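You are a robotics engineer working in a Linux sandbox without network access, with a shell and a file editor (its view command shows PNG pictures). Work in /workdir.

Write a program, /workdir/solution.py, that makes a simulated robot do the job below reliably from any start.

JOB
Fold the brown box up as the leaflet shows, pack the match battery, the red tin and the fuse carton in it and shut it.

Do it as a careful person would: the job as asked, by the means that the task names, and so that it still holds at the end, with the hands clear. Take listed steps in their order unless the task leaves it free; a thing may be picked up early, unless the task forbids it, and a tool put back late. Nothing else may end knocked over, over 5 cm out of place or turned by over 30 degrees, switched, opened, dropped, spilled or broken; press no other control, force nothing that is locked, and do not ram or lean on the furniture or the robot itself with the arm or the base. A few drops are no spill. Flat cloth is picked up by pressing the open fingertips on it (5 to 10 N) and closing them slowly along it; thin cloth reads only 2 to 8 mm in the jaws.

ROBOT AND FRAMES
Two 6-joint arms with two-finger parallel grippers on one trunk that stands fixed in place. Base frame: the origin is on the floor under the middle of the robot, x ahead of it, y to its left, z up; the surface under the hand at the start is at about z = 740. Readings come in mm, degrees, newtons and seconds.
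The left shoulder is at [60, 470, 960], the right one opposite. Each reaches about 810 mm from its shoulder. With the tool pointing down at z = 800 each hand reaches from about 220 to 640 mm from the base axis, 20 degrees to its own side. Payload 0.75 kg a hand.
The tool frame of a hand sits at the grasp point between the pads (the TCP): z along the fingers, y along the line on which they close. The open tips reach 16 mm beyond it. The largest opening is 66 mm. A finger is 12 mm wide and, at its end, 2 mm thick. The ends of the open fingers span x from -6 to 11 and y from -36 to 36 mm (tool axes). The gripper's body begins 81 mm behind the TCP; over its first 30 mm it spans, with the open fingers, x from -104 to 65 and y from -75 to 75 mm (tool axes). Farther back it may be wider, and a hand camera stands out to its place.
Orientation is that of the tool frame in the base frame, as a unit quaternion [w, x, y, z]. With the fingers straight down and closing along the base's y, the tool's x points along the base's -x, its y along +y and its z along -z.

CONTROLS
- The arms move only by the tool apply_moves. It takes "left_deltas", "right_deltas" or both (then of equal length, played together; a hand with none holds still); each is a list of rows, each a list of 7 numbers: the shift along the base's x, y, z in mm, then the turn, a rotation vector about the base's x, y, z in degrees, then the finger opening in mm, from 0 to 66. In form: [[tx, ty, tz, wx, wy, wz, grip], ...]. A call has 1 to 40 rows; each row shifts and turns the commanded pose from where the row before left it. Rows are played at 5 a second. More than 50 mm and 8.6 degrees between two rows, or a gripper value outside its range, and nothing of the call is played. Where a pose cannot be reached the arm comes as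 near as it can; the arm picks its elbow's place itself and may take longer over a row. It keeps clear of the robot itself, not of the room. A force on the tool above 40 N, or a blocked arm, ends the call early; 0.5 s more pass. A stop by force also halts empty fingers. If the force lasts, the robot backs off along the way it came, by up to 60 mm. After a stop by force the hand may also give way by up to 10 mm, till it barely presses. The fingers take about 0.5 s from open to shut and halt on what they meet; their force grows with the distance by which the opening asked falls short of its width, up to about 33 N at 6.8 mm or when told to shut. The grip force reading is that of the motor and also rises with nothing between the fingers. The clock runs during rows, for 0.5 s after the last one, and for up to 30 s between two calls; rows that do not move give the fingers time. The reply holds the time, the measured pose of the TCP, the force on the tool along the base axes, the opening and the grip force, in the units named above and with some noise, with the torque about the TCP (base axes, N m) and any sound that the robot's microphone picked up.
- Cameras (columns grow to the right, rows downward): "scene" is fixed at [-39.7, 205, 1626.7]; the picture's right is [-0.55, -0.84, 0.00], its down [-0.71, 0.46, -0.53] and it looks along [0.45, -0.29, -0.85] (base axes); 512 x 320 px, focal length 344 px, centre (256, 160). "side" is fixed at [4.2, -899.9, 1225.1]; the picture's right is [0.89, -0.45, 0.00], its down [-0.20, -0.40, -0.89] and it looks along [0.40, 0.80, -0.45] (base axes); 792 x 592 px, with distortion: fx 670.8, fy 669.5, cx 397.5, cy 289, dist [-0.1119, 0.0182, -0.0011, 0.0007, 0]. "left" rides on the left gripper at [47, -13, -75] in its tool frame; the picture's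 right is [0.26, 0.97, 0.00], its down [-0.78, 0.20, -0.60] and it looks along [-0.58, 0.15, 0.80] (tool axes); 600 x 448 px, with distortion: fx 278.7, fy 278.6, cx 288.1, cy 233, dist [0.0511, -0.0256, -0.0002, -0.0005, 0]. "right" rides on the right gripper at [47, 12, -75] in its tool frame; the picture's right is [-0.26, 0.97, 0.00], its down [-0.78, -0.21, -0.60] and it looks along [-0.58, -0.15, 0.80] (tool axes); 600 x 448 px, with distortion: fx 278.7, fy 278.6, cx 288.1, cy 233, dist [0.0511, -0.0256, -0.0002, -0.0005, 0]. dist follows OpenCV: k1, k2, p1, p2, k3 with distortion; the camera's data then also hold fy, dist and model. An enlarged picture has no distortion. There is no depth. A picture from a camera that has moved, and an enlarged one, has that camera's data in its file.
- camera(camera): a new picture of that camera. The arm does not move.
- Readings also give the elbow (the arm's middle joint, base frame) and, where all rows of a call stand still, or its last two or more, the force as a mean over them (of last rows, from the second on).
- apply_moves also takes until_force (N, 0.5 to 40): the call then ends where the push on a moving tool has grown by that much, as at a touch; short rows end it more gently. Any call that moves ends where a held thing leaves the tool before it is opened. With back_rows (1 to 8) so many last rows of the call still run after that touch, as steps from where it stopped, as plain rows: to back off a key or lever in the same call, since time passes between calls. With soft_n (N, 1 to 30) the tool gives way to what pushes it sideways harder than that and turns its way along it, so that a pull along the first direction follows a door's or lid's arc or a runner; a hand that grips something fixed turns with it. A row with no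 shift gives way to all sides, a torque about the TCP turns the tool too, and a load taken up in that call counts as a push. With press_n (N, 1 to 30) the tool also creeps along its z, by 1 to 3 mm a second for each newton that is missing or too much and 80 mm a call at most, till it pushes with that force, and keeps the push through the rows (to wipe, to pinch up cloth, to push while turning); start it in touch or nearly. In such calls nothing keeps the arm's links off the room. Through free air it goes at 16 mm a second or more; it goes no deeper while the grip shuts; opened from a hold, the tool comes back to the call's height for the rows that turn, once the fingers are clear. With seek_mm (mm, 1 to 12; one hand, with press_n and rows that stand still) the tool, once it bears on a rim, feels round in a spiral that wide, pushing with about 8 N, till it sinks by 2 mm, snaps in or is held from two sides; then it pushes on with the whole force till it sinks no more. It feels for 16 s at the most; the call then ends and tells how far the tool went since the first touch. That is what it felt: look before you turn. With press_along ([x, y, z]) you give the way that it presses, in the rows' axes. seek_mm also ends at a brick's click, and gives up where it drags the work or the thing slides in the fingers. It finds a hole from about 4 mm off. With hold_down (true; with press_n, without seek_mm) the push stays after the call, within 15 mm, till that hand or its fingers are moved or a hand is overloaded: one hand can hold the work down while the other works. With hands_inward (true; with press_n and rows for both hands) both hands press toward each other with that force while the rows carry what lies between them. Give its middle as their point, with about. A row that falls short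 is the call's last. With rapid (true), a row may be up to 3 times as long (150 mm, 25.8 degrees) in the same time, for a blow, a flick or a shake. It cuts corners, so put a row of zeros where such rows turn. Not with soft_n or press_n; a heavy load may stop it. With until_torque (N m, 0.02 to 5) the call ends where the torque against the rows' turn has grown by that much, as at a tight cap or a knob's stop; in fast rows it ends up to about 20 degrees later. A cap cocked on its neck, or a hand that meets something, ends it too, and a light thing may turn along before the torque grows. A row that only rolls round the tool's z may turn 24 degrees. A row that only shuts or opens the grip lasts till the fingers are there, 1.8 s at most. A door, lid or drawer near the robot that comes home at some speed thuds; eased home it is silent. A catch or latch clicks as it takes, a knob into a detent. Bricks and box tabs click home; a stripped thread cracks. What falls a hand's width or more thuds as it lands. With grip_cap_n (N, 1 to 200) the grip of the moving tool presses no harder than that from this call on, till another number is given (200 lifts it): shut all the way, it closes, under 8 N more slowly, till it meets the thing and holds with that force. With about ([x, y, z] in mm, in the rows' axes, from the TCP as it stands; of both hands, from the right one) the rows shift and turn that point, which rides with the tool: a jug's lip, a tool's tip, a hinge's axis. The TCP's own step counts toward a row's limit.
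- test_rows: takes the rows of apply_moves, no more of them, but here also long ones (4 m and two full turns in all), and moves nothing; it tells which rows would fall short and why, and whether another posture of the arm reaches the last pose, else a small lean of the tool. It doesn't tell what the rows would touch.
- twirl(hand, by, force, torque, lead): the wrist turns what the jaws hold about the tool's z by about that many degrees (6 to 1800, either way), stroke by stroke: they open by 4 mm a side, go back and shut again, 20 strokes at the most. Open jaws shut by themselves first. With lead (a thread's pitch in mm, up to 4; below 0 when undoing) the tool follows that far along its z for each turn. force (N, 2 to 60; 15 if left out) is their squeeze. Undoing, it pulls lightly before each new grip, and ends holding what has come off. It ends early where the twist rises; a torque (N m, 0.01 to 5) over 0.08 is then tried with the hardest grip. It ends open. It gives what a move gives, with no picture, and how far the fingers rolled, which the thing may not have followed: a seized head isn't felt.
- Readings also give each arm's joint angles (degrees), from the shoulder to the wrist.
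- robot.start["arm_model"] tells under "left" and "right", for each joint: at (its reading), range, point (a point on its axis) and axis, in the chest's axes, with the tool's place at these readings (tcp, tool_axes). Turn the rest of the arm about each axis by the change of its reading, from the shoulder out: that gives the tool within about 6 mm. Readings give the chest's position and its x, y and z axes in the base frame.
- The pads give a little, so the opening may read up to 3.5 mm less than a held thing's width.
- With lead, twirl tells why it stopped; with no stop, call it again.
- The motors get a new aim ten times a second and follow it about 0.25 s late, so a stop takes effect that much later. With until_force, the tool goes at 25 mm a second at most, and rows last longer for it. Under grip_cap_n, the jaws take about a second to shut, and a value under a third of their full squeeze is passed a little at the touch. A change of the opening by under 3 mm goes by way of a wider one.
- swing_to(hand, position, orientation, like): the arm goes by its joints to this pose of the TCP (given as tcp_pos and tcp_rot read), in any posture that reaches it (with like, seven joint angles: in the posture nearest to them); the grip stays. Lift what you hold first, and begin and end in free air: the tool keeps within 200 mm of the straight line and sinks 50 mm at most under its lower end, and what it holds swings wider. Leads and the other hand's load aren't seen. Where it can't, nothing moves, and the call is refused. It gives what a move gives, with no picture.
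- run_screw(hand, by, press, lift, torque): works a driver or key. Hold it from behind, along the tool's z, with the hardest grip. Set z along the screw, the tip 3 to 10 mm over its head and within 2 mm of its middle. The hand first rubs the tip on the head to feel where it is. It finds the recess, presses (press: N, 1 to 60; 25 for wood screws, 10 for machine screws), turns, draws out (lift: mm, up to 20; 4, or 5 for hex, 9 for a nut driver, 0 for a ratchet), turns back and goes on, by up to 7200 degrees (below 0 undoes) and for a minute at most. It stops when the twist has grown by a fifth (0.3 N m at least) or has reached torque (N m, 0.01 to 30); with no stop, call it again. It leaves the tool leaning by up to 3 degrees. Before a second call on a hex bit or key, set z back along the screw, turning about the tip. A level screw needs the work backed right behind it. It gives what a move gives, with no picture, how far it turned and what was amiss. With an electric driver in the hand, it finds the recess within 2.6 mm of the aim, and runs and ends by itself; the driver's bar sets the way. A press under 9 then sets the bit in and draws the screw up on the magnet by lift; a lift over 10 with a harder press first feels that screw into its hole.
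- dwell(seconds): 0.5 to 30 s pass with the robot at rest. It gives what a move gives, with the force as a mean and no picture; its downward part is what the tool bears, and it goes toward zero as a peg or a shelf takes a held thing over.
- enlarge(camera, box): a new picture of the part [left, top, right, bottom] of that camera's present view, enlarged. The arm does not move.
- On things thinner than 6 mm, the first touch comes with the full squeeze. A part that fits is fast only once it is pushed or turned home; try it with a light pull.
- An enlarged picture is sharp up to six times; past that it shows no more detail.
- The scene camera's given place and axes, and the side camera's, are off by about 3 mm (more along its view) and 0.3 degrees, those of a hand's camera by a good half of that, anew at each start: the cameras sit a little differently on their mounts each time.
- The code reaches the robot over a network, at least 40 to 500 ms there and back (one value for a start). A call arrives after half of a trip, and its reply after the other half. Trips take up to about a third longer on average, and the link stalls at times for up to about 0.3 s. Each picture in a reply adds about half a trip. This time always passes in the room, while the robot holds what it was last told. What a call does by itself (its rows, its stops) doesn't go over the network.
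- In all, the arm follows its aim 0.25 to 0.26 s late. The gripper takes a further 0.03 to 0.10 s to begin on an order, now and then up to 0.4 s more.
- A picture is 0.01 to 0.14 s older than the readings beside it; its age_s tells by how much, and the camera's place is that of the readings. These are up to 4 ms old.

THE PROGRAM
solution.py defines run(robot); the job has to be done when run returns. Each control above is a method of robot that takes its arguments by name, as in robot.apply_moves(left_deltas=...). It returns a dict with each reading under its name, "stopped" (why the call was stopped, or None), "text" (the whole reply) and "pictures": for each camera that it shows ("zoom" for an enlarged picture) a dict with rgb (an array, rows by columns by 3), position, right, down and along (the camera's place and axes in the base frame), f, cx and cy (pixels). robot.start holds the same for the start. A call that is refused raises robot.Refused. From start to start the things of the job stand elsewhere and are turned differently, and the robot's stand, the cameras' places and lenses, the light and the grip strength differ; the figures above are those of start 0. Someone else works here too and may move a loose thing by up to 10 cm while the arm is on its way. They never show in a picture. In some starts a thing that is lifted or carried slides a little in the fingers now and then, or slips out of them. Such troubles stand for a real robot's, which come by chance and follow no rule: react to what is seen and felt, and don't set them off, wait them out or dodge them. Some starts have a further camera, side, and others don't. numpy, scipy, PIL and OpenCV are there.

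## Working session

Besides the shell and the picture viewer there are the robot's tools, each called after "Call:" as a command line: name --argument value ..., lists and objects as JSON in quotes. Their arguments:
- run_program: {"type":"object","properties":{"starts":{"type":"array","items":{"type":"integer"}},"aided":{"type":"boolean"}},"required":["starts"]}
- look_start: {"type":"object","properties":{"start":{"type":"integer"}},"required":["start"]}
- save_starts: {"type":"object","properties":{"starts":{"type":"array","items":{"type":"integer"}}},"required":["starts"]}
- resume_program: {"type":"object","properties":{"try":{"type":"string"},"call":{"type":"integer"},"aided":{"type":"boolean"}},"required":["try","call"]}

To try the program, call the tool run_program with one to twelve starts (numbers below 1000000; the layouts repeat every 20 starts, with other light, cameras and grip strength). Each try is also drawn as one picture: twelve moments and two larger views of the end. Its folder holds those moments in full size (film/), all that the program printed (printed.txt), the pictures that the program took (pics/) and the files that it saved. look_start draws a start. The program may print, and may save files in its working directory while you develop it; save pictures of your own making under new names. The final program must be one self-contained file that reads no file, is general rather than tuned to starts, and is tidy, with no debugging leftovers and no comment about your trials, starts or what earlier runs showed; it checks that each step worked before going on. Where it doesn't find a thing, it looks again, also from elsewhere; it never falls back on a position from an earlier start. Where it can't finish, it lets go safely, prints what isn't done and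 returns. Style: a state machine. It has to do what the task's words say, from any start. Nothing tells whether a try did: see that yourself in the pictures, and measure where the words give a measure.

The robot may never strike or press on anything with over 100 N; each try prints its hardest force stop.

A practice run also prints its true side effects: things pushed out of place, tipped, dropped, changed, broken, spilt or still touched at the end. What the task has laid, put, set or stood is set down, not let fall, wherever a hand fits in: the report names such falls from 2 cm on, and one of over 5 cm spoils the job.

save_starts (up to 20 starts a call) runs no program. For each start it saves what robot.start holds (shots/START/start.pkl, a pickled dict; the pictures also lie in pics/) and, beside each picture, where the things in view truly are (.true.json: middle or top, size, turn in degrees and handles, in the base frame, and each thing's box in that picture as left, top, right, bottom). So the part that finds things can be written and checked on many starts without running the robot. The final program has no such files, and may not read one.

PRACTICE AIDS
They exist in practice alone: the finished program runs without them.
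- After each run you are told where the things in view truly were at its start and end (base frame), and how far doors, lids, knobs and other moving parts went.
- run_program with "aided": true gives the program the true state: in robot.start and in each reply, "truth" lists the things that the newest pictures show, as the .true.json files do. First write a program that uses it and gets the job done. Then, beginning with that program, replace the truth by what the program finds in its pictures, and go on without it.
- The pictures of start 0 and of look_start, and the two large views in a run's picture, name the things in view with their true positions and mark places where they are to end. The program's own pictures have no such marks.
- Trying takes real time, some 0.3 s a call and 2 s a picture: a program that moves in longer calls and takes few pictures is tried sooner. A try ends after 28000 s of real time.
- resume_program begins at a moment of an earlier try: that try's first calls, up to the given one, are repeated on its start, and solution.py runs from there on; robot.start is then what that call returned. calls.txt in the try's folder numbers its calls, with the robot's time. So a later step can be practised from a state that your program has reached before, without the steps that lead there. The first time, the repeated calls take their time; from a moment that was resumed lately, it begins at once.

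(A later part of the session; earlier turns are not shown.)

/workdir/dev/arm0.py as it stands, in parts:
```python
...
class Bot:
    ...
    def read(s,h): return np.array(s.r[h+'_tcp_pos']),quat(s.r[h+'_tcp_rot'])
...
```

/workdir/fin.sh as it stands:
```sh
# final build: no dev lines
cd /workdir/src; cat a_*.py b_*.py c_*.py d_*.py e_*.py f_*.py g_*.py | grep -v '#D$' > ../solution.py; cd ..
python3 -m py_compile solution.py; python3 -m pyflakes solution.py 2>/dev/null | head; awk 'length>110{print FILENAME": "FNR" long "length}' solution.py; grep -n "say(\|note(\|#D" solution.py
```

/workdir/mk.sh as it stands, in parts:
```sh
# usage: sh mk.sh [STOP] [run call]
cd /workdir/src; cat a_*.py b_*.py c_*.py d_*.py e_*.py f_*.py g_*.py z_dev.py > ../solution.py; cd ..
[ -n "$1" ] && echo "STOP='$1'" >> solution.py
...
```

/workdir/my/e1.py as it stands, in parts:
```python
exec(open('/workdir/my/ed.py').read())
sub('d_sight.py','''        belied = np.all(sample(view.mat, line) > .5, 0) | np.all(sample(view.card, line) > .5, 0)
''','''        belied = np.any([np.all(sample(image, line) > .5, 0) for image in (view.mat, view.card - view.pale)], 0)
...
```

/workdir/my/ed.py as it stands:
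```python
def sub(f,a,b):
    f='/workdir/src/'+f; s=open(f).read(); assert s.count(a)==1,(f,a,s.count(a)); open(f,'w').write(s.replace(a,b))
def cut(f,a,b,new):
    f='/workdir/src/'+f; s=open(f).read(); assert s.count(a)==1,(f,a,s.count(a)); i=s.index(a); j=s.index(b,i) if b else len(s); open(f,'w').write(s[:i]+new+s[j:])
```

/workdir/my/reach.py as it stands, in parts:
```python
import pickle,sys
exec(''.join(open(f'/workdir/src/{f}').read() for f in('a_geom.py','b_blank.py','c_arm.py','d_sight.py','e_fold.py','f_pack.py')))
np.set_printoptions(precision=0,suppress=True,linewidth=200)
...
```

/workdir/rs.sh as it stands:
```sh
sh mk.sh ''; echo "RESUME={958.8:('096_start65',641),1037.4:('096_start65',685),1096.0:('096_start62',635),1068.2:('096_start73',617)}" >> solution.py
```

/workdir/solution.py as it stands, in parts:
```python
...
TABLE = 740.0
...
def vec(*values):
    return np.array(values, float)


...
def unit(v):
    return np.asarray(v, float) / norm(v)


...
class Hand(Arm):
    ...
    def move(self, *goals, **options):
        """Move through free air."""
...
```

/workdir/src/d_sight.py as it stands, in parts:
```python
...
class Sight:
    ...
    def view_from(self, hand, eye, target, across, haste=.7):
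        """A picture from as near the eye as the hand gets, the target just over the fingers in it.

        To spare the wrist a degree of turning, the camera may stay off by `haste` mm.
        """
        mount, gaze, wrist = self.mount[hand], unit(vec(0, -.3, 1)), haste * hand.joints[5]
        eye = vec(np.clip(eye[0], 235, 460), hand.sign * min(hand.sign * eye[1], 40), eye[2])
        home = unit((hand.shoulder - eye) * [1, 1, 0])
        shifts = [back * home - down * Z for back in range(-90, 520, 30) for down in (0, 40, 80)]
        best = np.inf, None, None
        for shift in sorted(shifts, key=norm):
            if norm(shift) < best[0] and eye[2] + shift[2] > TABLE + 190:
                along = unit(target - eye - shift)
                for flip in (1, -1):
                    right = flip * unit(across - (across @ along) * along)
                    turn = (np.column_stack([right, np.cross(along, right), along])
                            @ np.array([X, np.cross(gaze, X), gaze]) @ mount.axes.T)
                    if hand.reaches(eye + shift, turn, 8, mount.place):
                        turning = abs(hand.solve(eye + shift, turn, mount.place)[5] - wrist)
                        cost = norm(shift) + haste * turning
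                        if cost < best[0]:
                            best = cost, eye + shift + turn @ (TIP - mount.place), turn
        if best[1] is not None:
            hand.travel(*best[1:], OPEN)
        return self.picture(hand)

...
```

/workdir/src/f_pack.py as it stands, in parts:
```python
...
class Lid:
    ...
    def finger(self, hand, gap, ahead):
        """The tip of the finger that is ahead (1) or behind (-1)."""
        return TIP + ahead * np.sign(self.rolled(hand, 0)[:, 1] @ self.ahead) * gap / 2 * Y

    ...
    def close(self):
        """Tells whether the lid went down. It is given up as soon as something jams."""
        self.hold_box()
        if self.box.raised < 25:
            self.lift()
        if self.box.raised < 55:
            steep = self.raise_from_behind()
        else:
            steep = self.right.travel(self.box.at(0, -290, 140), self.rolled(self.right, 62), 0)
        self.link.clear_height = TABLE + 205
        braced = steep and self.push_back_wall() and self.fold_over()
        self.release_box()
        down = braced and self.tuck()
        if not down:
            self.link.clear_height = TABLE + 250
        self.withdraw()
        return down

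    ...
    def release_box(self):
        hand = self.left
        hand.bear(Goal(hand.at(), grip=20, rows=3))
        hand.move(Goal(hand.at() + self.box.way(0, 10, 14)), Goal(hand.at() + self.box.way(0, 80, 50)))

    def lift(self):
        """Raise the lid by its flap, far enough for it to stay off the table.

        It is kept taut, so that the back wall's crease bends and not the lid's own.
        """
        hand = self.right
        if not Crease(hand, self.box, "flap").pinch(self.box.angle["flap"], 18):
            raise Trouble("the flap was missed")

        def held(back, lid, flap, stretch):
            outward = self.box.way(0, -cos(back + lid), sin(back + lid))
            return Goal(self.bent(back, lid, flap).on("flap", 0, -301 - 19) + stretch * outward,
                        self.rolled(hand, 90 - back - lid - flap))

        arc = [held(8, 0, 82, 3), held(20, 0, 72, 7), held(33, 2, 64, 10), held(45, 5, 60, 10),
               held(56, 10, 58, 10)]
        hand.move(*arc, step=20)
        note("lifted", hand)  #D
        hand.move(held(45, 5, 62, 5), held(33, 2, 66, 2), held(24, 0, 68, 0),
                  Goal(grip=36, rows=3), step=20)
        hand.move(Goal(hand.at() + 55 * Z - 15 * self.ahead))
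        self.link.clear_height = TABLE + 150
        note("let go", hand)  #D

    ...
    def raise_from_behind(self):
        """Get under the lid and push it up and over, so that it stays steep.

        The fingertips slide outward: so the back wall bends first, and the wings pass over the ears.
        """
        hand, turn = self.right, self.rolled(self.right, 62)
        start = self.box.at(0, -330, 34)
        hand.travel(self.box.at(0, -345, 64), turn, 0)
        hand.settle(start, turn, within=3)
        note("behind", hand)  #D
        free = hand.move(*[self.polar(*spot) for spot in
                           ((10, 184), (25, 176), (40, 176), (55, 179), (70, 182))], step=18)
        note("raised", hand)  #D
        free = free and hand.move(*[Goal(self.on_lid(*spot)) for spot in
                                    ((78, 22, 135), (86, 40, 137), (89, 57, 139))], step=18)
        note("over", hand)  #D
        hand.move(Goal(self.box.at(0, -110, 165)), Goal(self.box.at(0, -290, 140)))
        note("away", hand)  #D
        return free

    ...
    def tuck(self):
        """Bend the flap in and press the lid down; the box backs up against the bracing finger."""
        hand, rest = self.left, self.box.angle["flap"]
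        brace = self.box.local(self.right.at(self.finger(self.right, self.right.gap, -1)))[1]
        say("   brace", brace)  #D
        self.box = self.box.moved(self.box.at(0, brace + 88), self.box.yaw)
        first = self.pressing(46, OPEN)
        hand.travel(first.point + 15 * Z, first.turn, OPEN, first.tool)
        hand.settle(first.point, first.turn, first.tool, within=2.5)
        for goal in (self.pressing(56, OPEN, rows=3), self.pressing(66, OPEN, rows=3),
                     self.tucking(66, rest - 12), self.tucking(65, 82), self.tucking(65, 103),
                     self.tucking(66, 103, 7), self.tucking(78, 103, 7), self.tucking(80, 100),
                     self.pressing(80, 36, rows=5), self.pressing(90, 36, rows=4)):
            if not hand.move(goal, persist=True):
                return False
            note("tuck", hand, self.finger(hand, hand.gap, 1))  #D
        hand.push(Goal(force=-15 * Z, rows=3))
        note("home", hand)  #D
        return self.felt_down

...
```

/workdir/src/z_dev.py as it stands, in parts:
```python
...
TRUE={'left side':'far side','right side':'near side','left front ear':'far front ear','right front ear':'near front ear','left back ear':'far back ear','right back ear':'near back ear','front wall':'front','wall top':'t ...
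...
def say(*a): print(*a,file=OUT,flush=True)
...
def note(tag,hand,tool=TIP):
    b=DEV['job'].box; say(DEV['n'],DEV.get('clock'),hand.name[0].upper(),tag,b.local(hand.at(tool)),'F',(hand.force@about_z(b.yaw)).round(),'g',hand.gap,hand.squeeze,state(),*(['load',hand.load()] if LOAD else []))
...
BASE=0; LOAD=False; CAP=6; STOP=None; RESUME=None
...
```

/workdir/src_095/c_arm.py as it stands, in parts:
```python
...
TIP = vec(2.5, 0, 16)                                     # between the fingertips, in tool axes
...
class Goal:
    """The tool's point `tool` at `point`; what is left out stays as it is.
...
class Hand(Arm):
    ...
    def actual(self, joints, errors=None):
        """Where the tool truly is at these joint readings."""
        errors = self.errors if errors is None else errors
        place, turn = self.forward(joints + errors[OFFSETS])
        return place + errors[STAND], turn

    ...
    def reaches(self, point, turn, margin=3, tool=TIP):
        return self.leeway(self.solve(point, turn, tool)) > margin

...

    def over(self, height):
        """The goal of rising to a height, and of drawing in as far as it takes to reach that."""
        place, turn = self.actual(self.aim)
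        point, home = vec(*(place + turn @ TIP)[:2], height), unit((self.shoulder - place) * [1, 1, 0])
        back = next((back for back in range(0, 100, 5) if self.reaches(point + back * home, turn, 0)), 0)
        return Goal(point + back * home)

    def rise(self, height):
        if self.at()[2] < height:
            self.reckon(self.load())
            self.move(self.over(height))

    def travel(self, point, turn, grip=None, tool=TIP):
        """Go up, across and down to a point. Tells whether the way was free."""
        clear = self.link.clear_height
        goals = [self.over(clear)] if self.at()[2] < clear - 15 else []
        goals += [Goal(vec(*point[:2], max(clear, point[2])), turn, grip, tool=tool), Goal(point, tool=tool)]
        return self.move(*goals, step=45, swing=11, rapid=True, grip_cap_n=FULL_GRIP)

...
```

```bash
cd /workdir; cat > /tmp/e5.py <<'EOF'
exec(open('/workdir/my/ed.py').read())
sub('f_pack.py','''        arc = [held(8, 0, 82, 3), held(20, 0, 72, 7), held(33, 2, 64, 10), held(45, 5, 60, 10),
               held(56, 10, 58, 10)]
        hand.move(*arc, step=20)
''','''        hand.move(held(8, 0, 82, 4), held(20, 0, 72, 9), held(33, 2, 64, 13), held(45, 5, 60, 13),
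                  held(56, 10, 58, 12), step=20)
''')
sub('f_pack.py','''        note("raised", hand)  #D
''','''        note("raised", hand)  #D
        if dev_fail("raise"): free = False  #D
''')
sub('f_pack.py','''        self.release_box()
        down =''','''        if dev_fail("fold"): braced = False  #D
        self.release_box()
        down =''')
sub('f_pack.py','''            note("tuck", hand, self.finger(hand, hand.gap, 1))  #D
''','''            note("tuck", hand, self.finger(hand, hand.gap, 1))  #D
            if dev_fail("tuck"): return False  #D
''')
sub('z_dev.py','BASE=0;','''def dev_fail(what):
    if FAILS and FAILS[0][0]==what:
        FAILS[0][1]-=1
        if FAILS[0][1]==0: say('FORCED',FAILS.pop(0)); return True
FAILS=[]; BASE=0;''')
EOF
python3 /tmp/e5.py; sh fin.sh; sh rs.sh; echo "FAILS=[['raise',1],['fold',1],['tuck',2],['tuck',5],['tuck',8]]" >> solution.py
```

```text
(no output)
```

Call:
resume_program --try "096_start65" --call 641 --aided true

```text
start 65: the program ran to its end; ended at 1107 s after 91 calls; force stops 0; side effects: none; picture: runs/099_start65/film.png
truly, at the start (base frame, mm): brown box middle [286.0, -191.0, 741.0], turned -164.0 degrees; match battery middle [261.0, 189.0, 749.0], turned 19.0 degrees; brown box inside top [287.0, -193.0, 743.0], turned -164.0 degrees; red tin middle [385.0, 86.0, 751.0], turned -81.0 degrees; fuse carton middle [470.0, 131.0, 750.0], turned 71.0 degrees; brown box left side middle [409.0, -156.0, 741.0], turned to 0.0 degrees (shut 90.0, open 0.0); brown box left front ear middle [377.0, -48.0, 741.0], turned to -0.0 degrees (shut 90.0, open 0.0); brown box left back ear middle [440.0, -263.0, 741.0], turned to 0.0 degrees (shut 90.0, open 0.0); brown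 box front wall middle [255.0, -83.0, 741.0], turned to -0.0 degrees (shut 90.0, open 0.0); brown box back wall middle [318.0, -299.0, 741.0], turned to -0.0 degrees (shut 90.0, open 0.0); brown box wall top middle [247.0, -56.0, 741.0], turned to -0.0 degrees (shut 90.0, open 0.0); brown box inner wall middle [239.0, -28.0, 741.0], turned to -0.0 degrees (shut 90.0, open 0.0); brown box left lid wing middle [461.0, -372.0, 741.0], turned to 0.0 degrees (shut 90.0, open 0.0); brown box right side middle [164.0, -227.0, 741.0], turned to 0.0 degrees (shut 90.0, open 0.0); brown box lid middle [348.0, -402.0, 741.0], turned to 0.0 degrees (shut 90.0, open 0.0); leaflet middle [687.0, -252.0, 873.0], turned -84.0 degrees
truly, at the end (base frame, mm): brown box middle [335.0, 49.0, 741.0], turned -173.0 degrees; match battery middle [341.0, 14.0, 752.0], turned 96.0 degrees; brown box inside top [335.0, 48.0, 743.0], turned -173.0 degrees; red tin middle [289.0, 65.0, 754.0], turned -84.0 degrees; fuse carton middle [368.0, 73.0, 753.0], turned 6.0 degrees; brown box lid flap middle [352.0, -94.0, 951.0], turned to 61.0 degrees (shut 90.0, open 0.0); brown box lid middle [351.0, -91.0, 858.0], turned to 30.2 degrees (shut 90.0, open 0.0); brown box left lid wing middle [445.0, -61.0, 866.0], turned to 92.6 degrees (shut 90.0, open 0.0); brown box right lid wing middle [254.0, -83.0, 866.0], turned to 94.0 degrees (shut 90.0, open 0.0); brown box left back ear middle [418.0, -27.0, 767.0], turned to 86.0 degrees (shut 90.0, open 0.0); brown box back wall middle [347.0, -54.0, 760.0], turned to 46.4 degrees (shut 90.0, open 0.0); brown box right back ear middle [272.0, -44.0, 767.0], turned to 86.0 degrees (shut 90.0, open 0.0); brown box wall top middle [325.0, 132.0, 793.0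], turned to 88.0 degrees (shut 90.0, open 0.0); brown box left side middle [436.0, 61.0, 767.0], turned to 89.1 degrees (shut 90.0, open 0.0); brown box right side middle [234.0, 38.0, 767.0], turned to 89.1 degrees (shut 90.0, open 0.0); brown box front wall middle [325.0, 136.0, 767.0], turned to 89.4 degrees (shut 90.0, open 0.0)
truly, parts that move: brown box left side turns from 90 (shut) to 0 (open) degrees: 0 at the start, 0 to 89.4 on the way, 89.1 at the end; brown box left front ear turns from 90 (shut) to 0 (open) degrees: -0 at the start, -0 to 89.6 on the way, 89.6 at the end; brown box left back ear turns from 90 (shut) to 0 (open) degrees: 0 at the start, 0 to 90.1 on the way, 86 at the end; brown box front wall turns from 90 (shut) to 0 (open) degrees: -0 at the start, -0 to 89.4 on the way, 89.4 at the end; brown box back wall turns from 90 (shut) to 0 (open) degrees: -0 at the start, -0 to 90.5 on the way, 46.4 at the end; brown box wall top turns from 90 (shut) to 0 (open) degrees: -0 at the start, -0 to 89.2 on the way, 88 at the end; brown box inner wall turns from 90 (shut) to 0 (open) degrees: -0 at the start, -0 to 91.2 on the way, 91.2 at the end; brown box left lid wing turns from 90 (shut) to 0 (open) degrees: 0 at the start, 0 to 92.6 on the way, 92.6 at the end
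At 959 s: shut the lid
At 1005 s: shut the lid
At 1082 s: shut the lid
Setback: the right hand cannot reach [333.  -3. 992.]
At 1093 s: shut the lid
Setback: the right hand cannot reach [333.  -3. 992.]
At 1097 s: shut the lid
Setback: the right hand cannot reach [333.  -3. 992.]
At 1102 s: shut the lid
Setback: the right hand cannot reach [333.  -3. 992.]
```

```bash
cd /workdir; grep -v agree runs/099_start65/dbg.txt | sed -E 's/LOOK ([0-9]+) .*(back:[0-9]+ lid:[0-9]+).*(flap:[0-9]+) (\| [^T]*)TRUE.*(\|.*)/LOOK \1 \2 \3 \4 TRUE \5/; s/F \[[^]]*\]//; s/[fn][bf]e:[0-9]+ //g' | cut -c1-130
```

```text
===== 0 958.9 SHUT
4 966.7 L held [103.8  45.4  42.2]  g 1.7 26.2 top:89 inner:90 front:89 fs:89 ns:89 flap:71 fw:93 nw:94 | 341 32 9
7 971.5   pinched in [-3.  18.5] out [ 0.9 18.5] phi 0  g 1.9 25.9 flap:91 | 342 32 9
8 975.1 R lifted [   5.1 -171.9  220.1]  g 1.9 25.7 back:42 flap:53 lid:25 | 343 25 10 tilt 4
10 979.4 R let go [  -0.5 -296.7  166.5]  g 35.9 0.0 back:12 flap:65 lid:8 | 342 29 9
12 982.5 R behind [  -1.1 -327.5   34.2]  g 0.2 20.7  | 342 29 9
13 986.3 R raised [   4.7 -152.1  167.5]  g 0.2 20.3 back:52 lid:26 | 342 30 9
FORCED ['raise', 0]
13 986.3 R over [   4.7 -152.1  167.5]  g 0.2 20.3  | 342 30 9
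14 988.8 R away [  -3.1 -287.3  144.9]  g 0.2 20.5 back:18 lid:9 | 342 30 9
FORCED ['fold', 0]
20 997.3 R withdrawn [  -5.3 -287.6  145.8]  g 0.2 20.6 | 341 31 10
25 1004.8 LOOK 1 back:18 lid:9 flap:67 | 349.3 32.7 10.2    TRUE | 341 31 10
===== 25 1004.8 SHUT
35 1022.4 LOOK 2 back:18 lid:10 flap:66 | 347.1 32.6 10.2    TRUE | 341 31 10
41 1031.8 L held [103.2  45.4  44.8]  g 1.8 26.0  | 341 31 10
43 1035.1 R behind [  -0.3 -332.3   34.9]  g 0.0 20.2  | 341 31 10
44 1038.8 R raised [   4.5 -152.6  164.8]  g 0.0 20.6 back:55 lid:21 | 341 31 10
45 1041.8 R over [  3.6  24.2 127.8]  g 0.0 20.2 back:90 lid:56 | 341 31 10
46 1044.9 R away [  -4.4 -283.7  149. ]  g 0.0 19.9 back:38 lid:23 | 341 31 10
48 1047.4 R low [  -2.2 -198.9   29.5]  g 0.0 20.0 | 342 31 10
49 1050.8 R back up [  5.3 -88.   56.4]  g 0.0 20.4 back:90 | 342 31 10
50 1052.5 R open [  5.3 -99.4  41.9]  g 32.5 0.6 lid:29 | 342 35 9
51 1053.9 R fold [  0.7 -85.7  44.7]  g 37.0 0.1  | 341 38 7
52 1055.2 R fold [  1.9 -77.1  51.8]  g 48.6 0.0 lid:45 | 341 39 7
53 1056.6 R fold [  1.5 -68.3  55.4]  g 57.2 0.1 lid:54 | 341 39 7
54 1057.9 R fold [  1.6 -67.7  55.2]  g 57.2 0.0 lid:58 | 341 39 7
   brace -82.93038328855404
61 1068.6 L tuck [ -2.5 102.9 136.2]  g 66.1 0.1 flap:61 lid:52 | 335 49 7
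62 1069.8 L tuck [ -0.7 112.4 118.1]  g 66.1 0.1 lid:60 | 335 49 7
FORCED ['tuck', 0]
66 1075.8 R withdrawn [   1.  -281.8  154.2]  g 57.5 0.1 back:46 lid:30 | 335 49 7
71 1082.0 LOOK 3 back:44 lid:33 flap:66 | 342.0 51.3 6.5    TRUE | 335 49 7
===== 71 1082.0 SHUT
TROUBLE the right hand cannot reach [333.  -3. 992.]
===== 76 1092.6 SHUT
TROUBLE the right hand cannot reach [333.  -3. 992.]
===== 81 1097.4 SHUT
TROUBLE the right hand cannot reach [333.  -3. 992.]
===== 86 1102.1 SHUT
TROUBLE the right hand cannot reach [333.  -3. 992.]
===== 91 1106.9 SHUT
```

```bash
cd /workdir; cat > /tmp/e6.py <<'EOF'
exec(open('/workdir/my/ed.py').read())
cut('c_arm.py','    def over(self, height):','    def rise(self','''    def above(self, point, turn, height, tool=TIP):
        """The spot at a height over a point, drawn in as far as it takes to reach it."""
        spot, home = vec(*point[:2], height), unit((self.shoulder - point) * [1, 1, 0])
        back = next((back for back in range(0, 200, 5) if self.reaches(spot + back * home, turn, 0, tool)), 0)
        return spot + back * home

    def over(self, height):
        """The goal of rising to a height."""
        place, turn = self.actual(self.aim)
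        return Goal(self.above(place + turn @ TIP, turn, height))

''')
sub('c_arm.py','''        goals += [Goal(vec(*point[:2], max(clear, point[2])), turn, grip, tool=tool), Goal(point, tool=tool)]
''','''        goals += [Goal(self.above(point, turn, max(clear, point[2]), tool), turn, grip, tool=tool),
                  Goal(point, tool=tool)]
''')
sub('d_sight.py','''eye[2] + shift[2] > TABLE + 190:''','''eye[2] + shift[2] > lowest:''')
sub('d_sight.py','''        home = unit((hand.shoulder - eye) * [1, 1, 0])
        shifts =''','''        home = unit((hand.shoulder - eye) * [1, 1, 0])
        lowest = max(TABLE + 190, min(self.link.clear_height + 80, eye[2] - 1))
        shifts =''')
EOF
python3 /tmp/e6.py; sh fin.sh; sh rs.sh; echo "FAILS=[['tuck',2],['fold',1],['tuck',5],['tuck',8]]" >> solution.py
```

```text
(no output)
```

Call:
resume_program --try "096_start65" --call 641 --aided true

```text
start 65: the program ran to its end; ended at 1294 s after 208 calls; force stops 0; side effects: none; picture: runs/100_start65/film.png
truly, at the start (base frame, mm): brown box middle [286.0, -191.0, 741.0], turned -164.0 degrees; match battery middle [261.0, 189.0, 749.0], turned 19.0 degrees; brown box inside top [287.0, -193.0, 743.0], turned -164.0 degrees; red tin middle [385.0, 86.0, 751.0], turned -81.0 degrees; fuse carton middle [470.0, 131.0, 750.0], turned 71.0 degrees; brown box left side middle [409.0, -156.0, 741.0], turned to 0.0 degrees (shut 90.0, open 0.0); brown box left front ear middle [377.0, -48.0, 741.0], turned to -0.0 degrees (shut 90.0, open 0.0); brown box left back ear middle [440.0, -263.0, 741.0], turned to 0.0 degrees (shut 90.0, open 0.0); brown box front wall middle [255.0, -83.0, 741.0], turned to -0.0 degrees (shut 90.0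, open 0.0); brown box back wall middle [318.0, -299.0, 741.0], turned to -0.0 degrees (shut 90.0, open 0.0); brown box wall top middle [247.0, -56.0, 741.0], turned to -0.0 degrees (shut 90.0, open 0.0); brown box inner wall middle [239.0, -28.0, 741.0], turned to -0.0 degrees (shut 90.0, open 0.0); brown box left lid wing middle [461.0, -372.0, 741.0], turned to 0.0 degrees (shut 90.0, open 0.0); brown box right side middle [164.0, -227.0, 741.0], turned to 0.0 degrees (shut 90.0, open 0.0); brown box lid middle [348.0, -402.0, 741.0], turned to 0.0 degrees (shut 90.0, open 0.0); leaflet middle [687.0, -252.0, 873.0], turned -84.0 degrees
truly, at the end (base frame, mm): brown box middle [349.0, 62.0, 741.0], turned -171.0 degrees; match battery middle [355.0, 24.0, 752.0], turned 98.0 degrees; red tin middle [302.0, 77.0, 754.0], turned -82.0 degrees; fuse carton middle [380.0, 88.0, 753.0], turned 8.0 degrees; brown box wall top middle [336.0, 145.0, 793.0], turned to 87.5 degrees (shut 90.0, open 0.0); brown box front wall middle [335.0, 148.0, 767.0], turned to 89.4 degrees (shut 90.0, open 0.0); brown box inner wall middle [336.0, 141.0, 768.0], turned to 91.7 degrees (shut 90.0, open 0.0); brown box lid flap middle [337.0, 136.0, 766.0], turned to 85.6 degrees (shut 90.0, open 0.0); brown box lid middle [350.0, 55.0, 790.0], turned to 94.2 degrees (shut 90.0, open 0.0); brown box right side middle [248.0, 46.0, 767.0], turned to 89.6 degrees (shut 90.0, open 0.0); brown box right lid wing middle [255.0, 43.0, 770.0], turned to 93.2 degrees (shut 90.0, open 0.0); brown box left side middle [449.0, 78.0, 767.0], turned to 89.6 degrees (shut 90.0, open 0.0); brown box left lid wing middle [444.0, 73.0, 770.0], turned to 92.5 degrees (shut 90.0, open 0.0); brown box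 right back ear middle [289.0, -32.0, 767.0], turned to 89.8 degrees (shut 90.0, open 0.0); brown box back wall middle [362.0, -24.0, 767.0], turned to 87.8 degrees (shut 90.0, open 0.0); brown box left back ear middle [434.0, -9.0, 767.0], turned to 89.5 degrees (shut 90.0, open 0.0)
truly, parts that move: brown box left side turns from 90 (shut) to 0 (open) degrees: 0 at the start, 0 to 89.6 on the way, 89.6 at the end; brown box left front ear turns from 90 (shut) to 0 (open) degrees: -0 at the start, -0 to -0 on the way, -0 at the end; brown box left back ear turns from 90 (shut) to 0 (open) degrees: 0 at the start, 0 to 90.1 on the way, 89.5 at the end; brown box front wall turns from 90 (shut) to 0 (open) degrees: -0 at the start, -0 to 89.5 on the way, 89.4 at the end; brown box back wall turns from 90 (shut) to 0 (open) degrees: -0 at the start, -0 to 90.5 on the way, 87.8 at the end; brown box wall top turns from 90 (shut) to 0 (open) degrees: -0 at the start, -0 to 89.2 on the way, 87.5 at the end; brown box inner wall turns from 90 (shut) to 0 (open) degrees: -0 at the start, -0 to 91.7 on the way, 91.7 at the end; brown box left lid wing turns from 90 (shut) to 0 (open) degrees: 0 at the start, 0 to 92.6 on the way, 92.5 at the end
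At 959 s: shut the lid
At 1029 s: shut the lid
At 1089 s: shut the lid
At 1157 s: shut the lid
At 1261 s: shut the lid
The box is folded, packed and shut.
```

```bash
cd /workdir; cat > my/sh.sh <<'EOF'
grep -v agree $1/dbg.txt | sed -E 's/LOOK ([0-9]+) .*(back:[0-9]+ lid:[0-9]+).*(flap:[0-9]+) (\| [^T]*)TRUE.*(\|.*)/LOOK \1 \2 \3 \4 TRUE \5/; s/F \[[^]]*\]//; s/[fn][bf]e:[0-9]+ //g' | cut -c1-130
EOF
sh my/sh.sh runs/100_start65 | tail -n +17
```

```text
   brace -84.07918579525693
30 1016.0 L tuck [  0.4 103.2 134.1]  g 65.8 0.7 lid:53 | 338 48 6
31 1017.1 L tuck [  1.  112.  115.2]  g 65.7 0.2 lid:62 | 338 48 6
FORCED ['tuck', 0]
35 1023.2 R withdrawn [  -0.7 -282.6  154.4]  g 57.5 0.0 back:46 lid:31 | 338 48 6
40 1029.0 LOOK 1 back:46 lid:32 flap:73 | 347.0 49.2 5.4    TRUE | 338 48 6
===== 40 1029.0 SHUT
50 1046.0 LOOK 2 back:46 lid:31 flap:71 | 346.1 48.4 5.5    TRUE | 338 48 6
57 1056.1 L held [101.7  44.6  46.3]  g 1.8 26.1  | 338 48 6
60 1061.4 R low [  -0.4 -198.5   29.3]  g 0.1 20.4  | 338 48 5
61 1064.8 R back up [  3.8 -87.6  56.2]  g 0.1 20.1 back:88 | 338 48 5
62 1066.5 R open [  3.  -97.8  44.5]  g 32.6 1.0 lid:39 | 339 50 5
63 1067.9 R fold [ -0.3 -84.7  45.2]  g 37.2 0.1 back:90 | 338 52 4
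64 1069.3 R fold [  1.7 -73.9  52.5]  g 49.1 0.1 lid:50 | 338 52 4
65 1071.0 R fold [  0.9 -68.   55.5]  g 57.0 0.2 lid:56 | 338 52 4
66 1072.3 R fold [  2.  -67.6  55.8]  g 56.8 0.1 flap:63 lid:58 | 339 53 4
FORCED ['fold', 0]
72 1081.3 R withdrawn [  -2.4 -285.8  156.5]  g 57.1 0.0 back:47 lid:31 | 335 60 3
77 1088.7 LOOK 3 back:48 lid:31 flap:71 | 342.8 60.6 3.5    TRUE | 335 60 3
===== 77 1088.7 SHUT
87 1107.5 LOOK 4 back:46 lid:32 flap:70 | 342.8 60.9 3.4    TRUE | 335 60 3
91 1115.3 L held [105.2  47.4  43.8]  g 2.0 25.8  | 337 61 3
95 1121.3 R low [   0.4 -200.5   28.9]  g 0.0 20.1  | 337 61 3
96 1124.6 R back up [  3.3 -84.2  56.4]  g 0.0 20.4 back:90 lid:33 | 339 62 3
97 1126.4 R open [  1.8 -96.5  44.6]  g 32.1 1.6 back:87 lid:40 | 339 65 2
98 1127.7 R fold [ -1.5 -82.3  46.4]  g 36.8 0.1 back:90 | 339 66 1
99 1129.1 R fold [  1.1 -73.4  53.5]  g 49.1 0.0 lid:48 | 339 66 1
100 1130.4 R fold [  1.5 -69.5  53.6]  g 56.9 0.1 lid:56 | 339 66 1
101 1131.8 R fold [  2.5 -67.2  54.4]  g 56.3 0.0 flap:60 lid:59 | 340 67 1
   brace -84.0535850921758
107 1140.4 L tuck [  1. 101. 134.]  g 65.9 0.1 lid:54 | 338 73 1
108 1141.6 L tuck [ -0.8 112.5 114.2]  g 65.9 0.1 lid:63 | 338 73 1
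109 1142.8 L tuck [  0.3  87.4 109.1]  g 40.4 1.0 back:86 flap:80 lid:67 | 337 77 2
110 1143.9 L tuck [  1.3  79.1 105.7]  g 35.3 0.3 flap:88 lid:70 | 338 73 1
111 1145.1 L tuck [ 1.5 74.1 99.5]  g 29.9 0.7 flap:106 | 338 72 2
FORCED ['tuck', 0]
115 1151.4 R withdrawn [  -1.1 -282.5  152. ]  g 57.0 0.1 back:48 flap:41 lid:37 | 340 74 1
120 1157.2 LOOK 5 back:53 lid:30 flap:70 | 346.9 74.5 1.4    TRUE | 340 74 1
===== 120 1157.2 SHUT
130 1174.0 LOOK 6 back:47 lid:39 flap:67 | 346.5 73.6 1.4    TRUE | 340 74 1
133 1181.6 L held [103.4  47.1  41.1]  g 2.0 25.8  | 339 74 1
146 1200.7 LOOK 7 back:49 lid:35 flap:67 | 357.6 51.9 6.4    TRUE | 350 52 6
152 1209.9 L held [103.1  45.6  47. ]  g 1.9 26.3  | 350 52 6
155 1215.5 R low [  -0.6 -200.6   28.5]  g 0.0 20.2  | 350 52 6
156 1218.8 R back up [  1.7 -88.1  57. ]  g 0.0 20.4 back:86 | 350 52 6
157 1220.6 R open [  1.5 -94.3  48.9]  g 32.8 2.6 back:84 lid:57 | 350 52 6
158 1222.0 R fold [  0.1 -86.1  47.3]  g 37.7 0.0 back:88 lid:47 | 350 52 6
159 1223.4 R fold [  1.  -75.4  51.1]  g 49.5 0.0 back:90 lid:54 | 350 52 6
160 1224.8 R fold [  1.4 -68.2  54.1]  g 57.6 0.1 lid:59 | 350 52 6
161 1226.2 R fold [  1.4 -67.8  55.6]  g 57.5 0.1 lid:61 | 351 52 6
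   brace -84.91826346634994
167 1234.8 L tuck [ -2.3  99.9 131.5]  g 65.5 0.1 lid:58 | 349 56 6
168 1236.0 L tuck [ -0.9 111.9 113.4]  g 65.9 0.6 flap:43 lid:64 | 349 57 6
169 1237.1 L tuck [  2.8  95.8 116.5]  g 61.1 25.9 back:87 flap:57 lid:62 | 350 57 6
170 1238.8 L tuck [  2.9  84.6 110.7]  g 53.9 22.4 back:90 flap:81 lid:57 | 351 57 6
   >> 171 stopped in row 3 (left hand): the held thing left the tool; the commanded pose is now the measured one
172 1242.0 L tuck [ 1.  74.1 97. ]  g 30.5 2.9 back:87 flap:97 lid:69 | 350 57 6
   >> 173 stopped in row 3 (left hand): the held thing left the tool; the commanded pose is now the measured one
174 1244.9 L tuck [ 5.2 69.4 95.6]  g 27.1 2.2 back:85 flap:101 lid:72 | 353 56 6
175 1246.7 L tuck [ 3.4 71.2 65.7]  g 28.7 4.4 flap:109 lid:81 | 352 54 7
176 1248.3 L tuck [-2.2 78.6 56.9]  g 30.1 0.2 back:87 flap:92 lid:84 | 350 54 7
FORCED ['tuck', 0]
180 1255.0 R withdrawn [   0.2 -282.7  151.7]  g 57.9 0.1  | 349 61 9
185 1261.0 LOOK 8 back:91 lid:80 flap:75 | 358.2 58.9 8.7    TRUE | 349 61 9
===== 185 1261.0 SHUT
195 1276.3 LOOK 9 back:89 lid:82 flap:73 | 357.4 59.5 8.6    TRUE | 349 61 9
200 1281.5 L pressed [ 0.8 51.6 81.7]  g 9.3 0.1  | 349 61 9
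207 1289.2 LOOK 10 back:89 lid:87 flap:67 | 357.6 61.6 8.8    TRUE | 349 62 9
```

```bash
cd /workdir; sh fin.sh; wc -l solution.py; grep -n "dev_fail\|keep(\|checkpoint\|truth\|open(" solution.py; cp solution.py my/final_v2.py; rm -rf src_final_v2; cp -r src src_final_v2
```

```text
1929 solution.py
```

Call:
run_program --starts '[74,75,76,77,78,79,80,81,82,83,84,85]'

```text
start 74: the program ran to its end; ended at 1083 s after 716 calls; force stops 3, the hardest at 44 N; side effects: none; picture: runs/101_start74/film.png
truly, at the start (base frame, mm): brown box middle [288.0, -121.0, 741.0], turned 166.0 degrees; match battery middle [254.0, 297.0, 749.0], turned -5.0 degrees; brown box inside top [288.0, -123.0, 743.0], turned 166.0 degrees; red tin middle [275.0, 155.0, 751.0], turned 15.0 degrees; fuse carton middle [390.0, 178.0, 750.0], turned 43.0 degrees; brown box front wall middle [316.0, -12.0, 741.0], turned to -0.0 degrees (shut 90.0, open 0.0); brown box left side middle [411.0, -152.0, 741.0], turned to 0.0 degrees (shut 90.0, open 0.0); brown box inner wall middle [330.0, 43.0, 741.0], turned to -0.0 degrees (shut 90.0, open 0.0); brown box wall top middle [323.0, 16.0, 741.0], turned to -0.0 degrees (shut 90.0, open 0.0); brown box left front ear middle [439.0, -43.0, 741.0], turned to -0.0 degrees (shut 90.0, open 0.0); brown box back wall middle [260.0, -230.0, 741.0], turned to -0.0 degrees (shut 90.0, open 0.0); brown box left back ear middle [384.0, -261.0, 741.0], turned to 0.0 degrees (shut 90.0, open 0.0); brown box right front ear middle [193.0, 19.0, 741.0], turned to -0.0 degrees (shut 90.0, open 0.0); leaflet middle [632.0, -68.0, 873.0], turned -95.0 degrees; brown box lid middle [234.0, -333.0, 741.0], turned to 0.0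 degrees (shut 90.0, open 0.0); brown box left lid wing middle [346.0, -366.0, 741.0], turned to 0.0 degrees (shut 90.0, open 0.0)
truly, at the end (base frame, mm): brown box middle [360.0, 50.0, 741.0], turned -174.0 degrees; match battery middle [363.0, 11.0, 752.0], turned -84.0 degrees; brown box inside top [360.0, 49.0, 743.0], turned -174.0 degrees; red tin middle [314.0, 68.0, 754.0], turned 14.0 degrees; fuse carton middle [398.0, 80.0, 753.0], turned 6.0 degrees; brown box wall top middle [351.0, 133.0, 792.0], turned to 91.3 degrees (shut 90.0, open 0.0); brown box front wall middle [350.0, 137.0, 767.0], turned to 89.4 degrees (shut 90.0, open 0.0); brown box right front ear middle [279.0, 125.0, 767.0], turned to 89.6 degrees (shut 90.0, open 0.0); brown box inner wall middle [351.0, 130.0, 767.0], turned to 88.0 degrees (shut 90.0, open 0.0); brown box lid flap middle [352.0, 125.0, 765.0], turned to 85.1 degrees (shut 90.0, open 0.0); brown box lid middle [361.0, 43.0, 789.0], turned to 94.6 degrees (shut 90.0, open 0.0); brown box right side middle [259.0, 39.0, 767.0], turned to 89.7 degrees (shut 90.0, open 0.0); brown box right lid wing middle [265.0, 35.0, 769.0], turned to 91.4 degrees (shut 90.0, open 0.0); brown box left side middle [461.0, 62.0, 767.0], turned to 89.7 degrees (shut 90.0, open 0.0); brown box left lid wing middle [457.0, 57.0, 769.0], turned to 90.7 degrees (shut 90.0, open 0.0); brown box right back ear middle [297.0, -41.0, 767.0], turned to 89.5 degrees (shut 90.0, open 0.0)
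truly, parts that move: brown box front wall turns from 90 (shut) to 0 (open) degrees: -0 at the start, -5.5 to 90.5 on the way, 89.4 at the end; brown box left side turns from 90 (shut) to 0 (open) degrees: 0 at the start, 0 to 144 on the way, 89.7 at the end; brown box inner wall turns from 90 (shut) to 0 (open) degrees: -0 at the start, -0.1 to 122 on the way, 88 at the end; brown box wall top turns from 90 (shut) to 0 (open) degrees: -0 at the start, -0.7 to 95.2 on the way, 91.3 at the end; brown box left front ear turns from 90 (shut) to 0 (open) degrees: -0 at the start, -16.5 to 158.7 on the way, 89.6 at the end; brown box back wall turns from 90 (shut) to 0 (open) degrees: -0 at the start, -1.7 to 90.5 on the way, 87.7 at the end; brown box left back ear turns from 90 (shut) to 0 (open) degrees: 0 at the start, -16.7 to 160.3 on the way, 89.5 at the end; brown box right front ear turns from 90 (shut) to 0 (open) degrees: -0 at the start, -32.2 to 160.6 on the way, 89.6 at the end
At 0 s: find the blank
At 48 s: make room for folding
At 93 s: make room for folding
At 109 s: make room for folding
At 109 s: raise the far side wall
At 184 s: raise the far side wall
At 242 s: raise the near side wall
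At 350 s: raise the near side wall
At 395 s: turn the four ears in
At 508 s: crease the inner wall
At 564 s: roll the front wall over and lock it
At 680 s: raise the far wing
At 754 s: raise the near wing
At 844 s: raise the flap
At 904 s: pack the battery, the tin and the carton
At 943 s: pack the battery, the tin and the carton
At 963 s: pack the battery, the tin and the carton
At 980 s: pack the battery, the tin and the carton
At 995 s: shut the lid
The box is folded, packed and shut.

start 75: the program ran to its end; ended at 1127 s after 697 calls; force stops 2, the hardest at 43 N; side effects: none; picture: runs/101_start75/film.png
truly, at the start (base frame, mm): brown box middle [316.0, -6.0, 741.0], turned 174.0 degrees; match battery middle [346.0, 223.0, 749.0], turned -81.0 degrees; brown box inside top [316.0, -8.0, 743.0], turned 174.0 degrees; red tin middle [516.0, 372.0, 751.0], turned 127.0 degrees; fuse carton middle [517.0, 254.0, 750.0], turned 170.0 degrees; brown box inner wall middle [333.0, 163.0, 741.0], turned to -0.0 degrees (shut 90.0, open 0.0); brown box back wall middle [304.0, -118.0, 741.0], turned to -0.0 degrees (shut 90.0, open 0.0); brown box right side middle [189.0, 7.0, 741.0], turned to 0.0 degrees (shut 90.0, open 0.0); brown box wall top middle [330.0, 134.0, 741.0], turned to -0.0 degrees (shut 90.0, open 0.0); brown box right back ear middle [178.0, -105.0, 741.0], turned to 0.0 degrees (shut 90.0, open 0.0); brown box front wall middle [327.0, 106.0, 741.0], turned to -0.0 degrees (shut 90.0, open 0.0); brown box left side middle [442.0, -19.0, 741.0], turned to 0.0 degrees (shut 90.0, open 0.0); brown box left back ear middle [431.0, -130.0, 741.0], turned to 0.0 degrees (shut 90.0, open 0.0); brown box left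 front ear middle [453.0, 93.0, 741.0], turned to -0.0 degrees (shut 90.0, open 0.0); brown box right front ear middle [201.0, 119.0, 741.0], turned to -0.0 degrees (shut 90.0, open 0.0); brown box lid middle [294.0, -224.0, 741.0], turned to 0.0 degrees (shut 90.0, open 0.0)
truly, at the end (base frame, mm): brown box middle [355.0, 63.0, 741.0], turned -173.0 degrees; match battery middle [363.0, 25.0, 752.0], turned -82.0 degrees; brown box inside top [356.0, 61.0, 743.0], turned -173.0 degrees; red tin middle [308.0, 81.0, 754.0], turned 124.0 degrees; fuse carton middle [391.0, 89.0, 753.0], turned -171.0 degrees; brown box wall top middle [345.0, 146.0, 792.0], turned to 91.3 degrees (shut 90.0, open 0.0); brown box front wall middle [344.0, 149.0, 767.0], turned to 89.4 degrees (shut 90.0, open 0.0); brown box inner wall middle [345.0, 142.0, 767.0], turned to 87.9 degrees (shut 90.0, open 0.0); brown box right front ear middle [273.0, 136.0, 767.0], turned to 89.6 degrees (shut 90.0, open 0.0); brown box lid flap middle [346.0, 138.0, 765.0], turned to 85.2 degrees (shut 90.0, open 0.0); brown box left front ear middle [416.0, 155.0, 767.0], turned to 89.6 degrees (shut 90.0, open 0.0); brown box lid middle [356.0, 56.0, 789.0], turned to 94.5 degrees (shut 90.0, open 0.0); brown box right side middle [255.0, 50.0, 767.0], turned to 89.7 degrees (shut 90.0, open 0.0); brown box right lid wing middle [261.0, 46.0, 769.0], turned to 93.3 degrees (shut 90.0, open 0.0); brown box left side middle [456.0, 76.0, 767.0], turned to 89.7 degrees (shut 90.0, open 0.0); brown box left lid wing middle [451.0, 71.0, 769.0], turned to 92.5 degrees (shut 90.0, open 0.0)
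truly, parts that move: brown box inner wall turns from 90 (shut) to 0 (open) degrees: -0 at the start, -0.1 to 126.9 on the way, 87.9 at the end; brown box back wall turns from 90 (shut) to 0 (open) degrees: -0 at the start, -1.8 to 90.6 on the way, 87.7 at the end; brown box right side turns from 90 (shut) to 0 (open) degrees: 0 at the start, 0 to 152.7 on the way, 89.7 at the end; brown box wall top turns from 90 (shut) to 0 (open) degrees: -0 at the start, -1 to 95 on the way, 91.3 at the end; brown box right back ear turns from 90 (shut) to 0 (open) degrees: 0 at the start, -44.3 to 161.9 on the way, 89.5 at the end; brown box front wall turns from 90 (shut) to 0 (open) degrees: -0 at the start, -6.3 to 90.6 on the way, 89.4 at the end; brown box left side turns from 90 (shut) to 0 (open) degrees: 0 at the start, 0 to 152 on the way, 89.7 at the end; brown box left back ear turns from 90 (shut) to 0 (open) degrees: 0 at the start, -40.8 to 161 on the way, 89.5 at the end
At 0 s: find the blank
At 55 s: make room for folding
At 108 s: make room for folding
At 108 s: raise the far side wall
At 179 s: raise the far side wall
At 222 s: raise the near side wall
At 320 s: raise the near side wall
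At 363 s: turn the four ears in
At 482 s: crease the inner wall
At 552 s: roll the front wall over and lock it
At 666 s: raise the far wing
At 751 s: raise the near wing
At 850 s: raise the flap
At 919 s: pack the battery, the tin and the carton
At 957 s: pack the battery, the tin and the carton
Setback: the red tin was missed
At 969 s: pack the battery, the tin and the carton
At 1000 s: pack the battery, the tin and the carton
At 1019 s: pack the battery, the tin and the carton
At 1035 s: shut the lid
The box is folded, packed and shut.

start 76: the program ran to its end; ended at 1500 s after 854 calls; force stops 10, the hardest at 49 N; side effects: none; picture: runs/101_start76/film.png
truly, at the start (base frame, mm): brown box middle [486.0, -243.0, 741.0], turned -180.0 degrees; match battery middle [323.0, 105.0, 749.0], turned 88.0 degrees; brown box inside top [486.0, -245.0, 743.0], turned -180.0 degrees; red tin middle [508.0, 18.0, 751.0], turned 37.0 degrees; fuse carton middle [536.0, 133.0, 750.0], turned 169.0 degrees; brown box right side middle [359.0, -244.0, 741.0], turned to 0.0 degrees (shut 90.0, open 0.0); brown box right front ear middle [359.0, -131.0, 741.0], turned to -0.0 degrees (shut 90.0, open 0.0); brown box right back ear middle [360.0, -355.0, 741.0], turned to 0.0 degrees (shut 90.0, open 0.0); brown box front wall middle [486.0, -131.0, 741.0], turned to -0.0 degrees (shut 90.0, open 0.0); brown box back wall middle [487.0, -356.0, 741.0], turned to -0.0 degrees (shut 90.0, open 0.0); brown box wall top middle [486.0, -102.0, 741.0], turned to -0.0 degrees (shut 90.0, open 0.0); brown box inner wall middle [486.0, -74.0, 741.0], turned to -0.0 degrees (shut 90.0, open 0.0); brown box right lid wing middle [370.0, -466.0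, 741.0], turned to 0.0 degrees (shut 90.0, open 0.0); brown box left side middle [614.0, -243.0, 741.0], turned to 0.0 degrees (shut 90.0, open 0.0); brown box lid middle [487.0, -463.0, 741.0], turned to 0.0 degrees (shut 90.0, open 0.0); brown box left front ear middle [613.0, -131.0, 741.0], turned to -0.0 degrees (shut 90.0, open 0.0)
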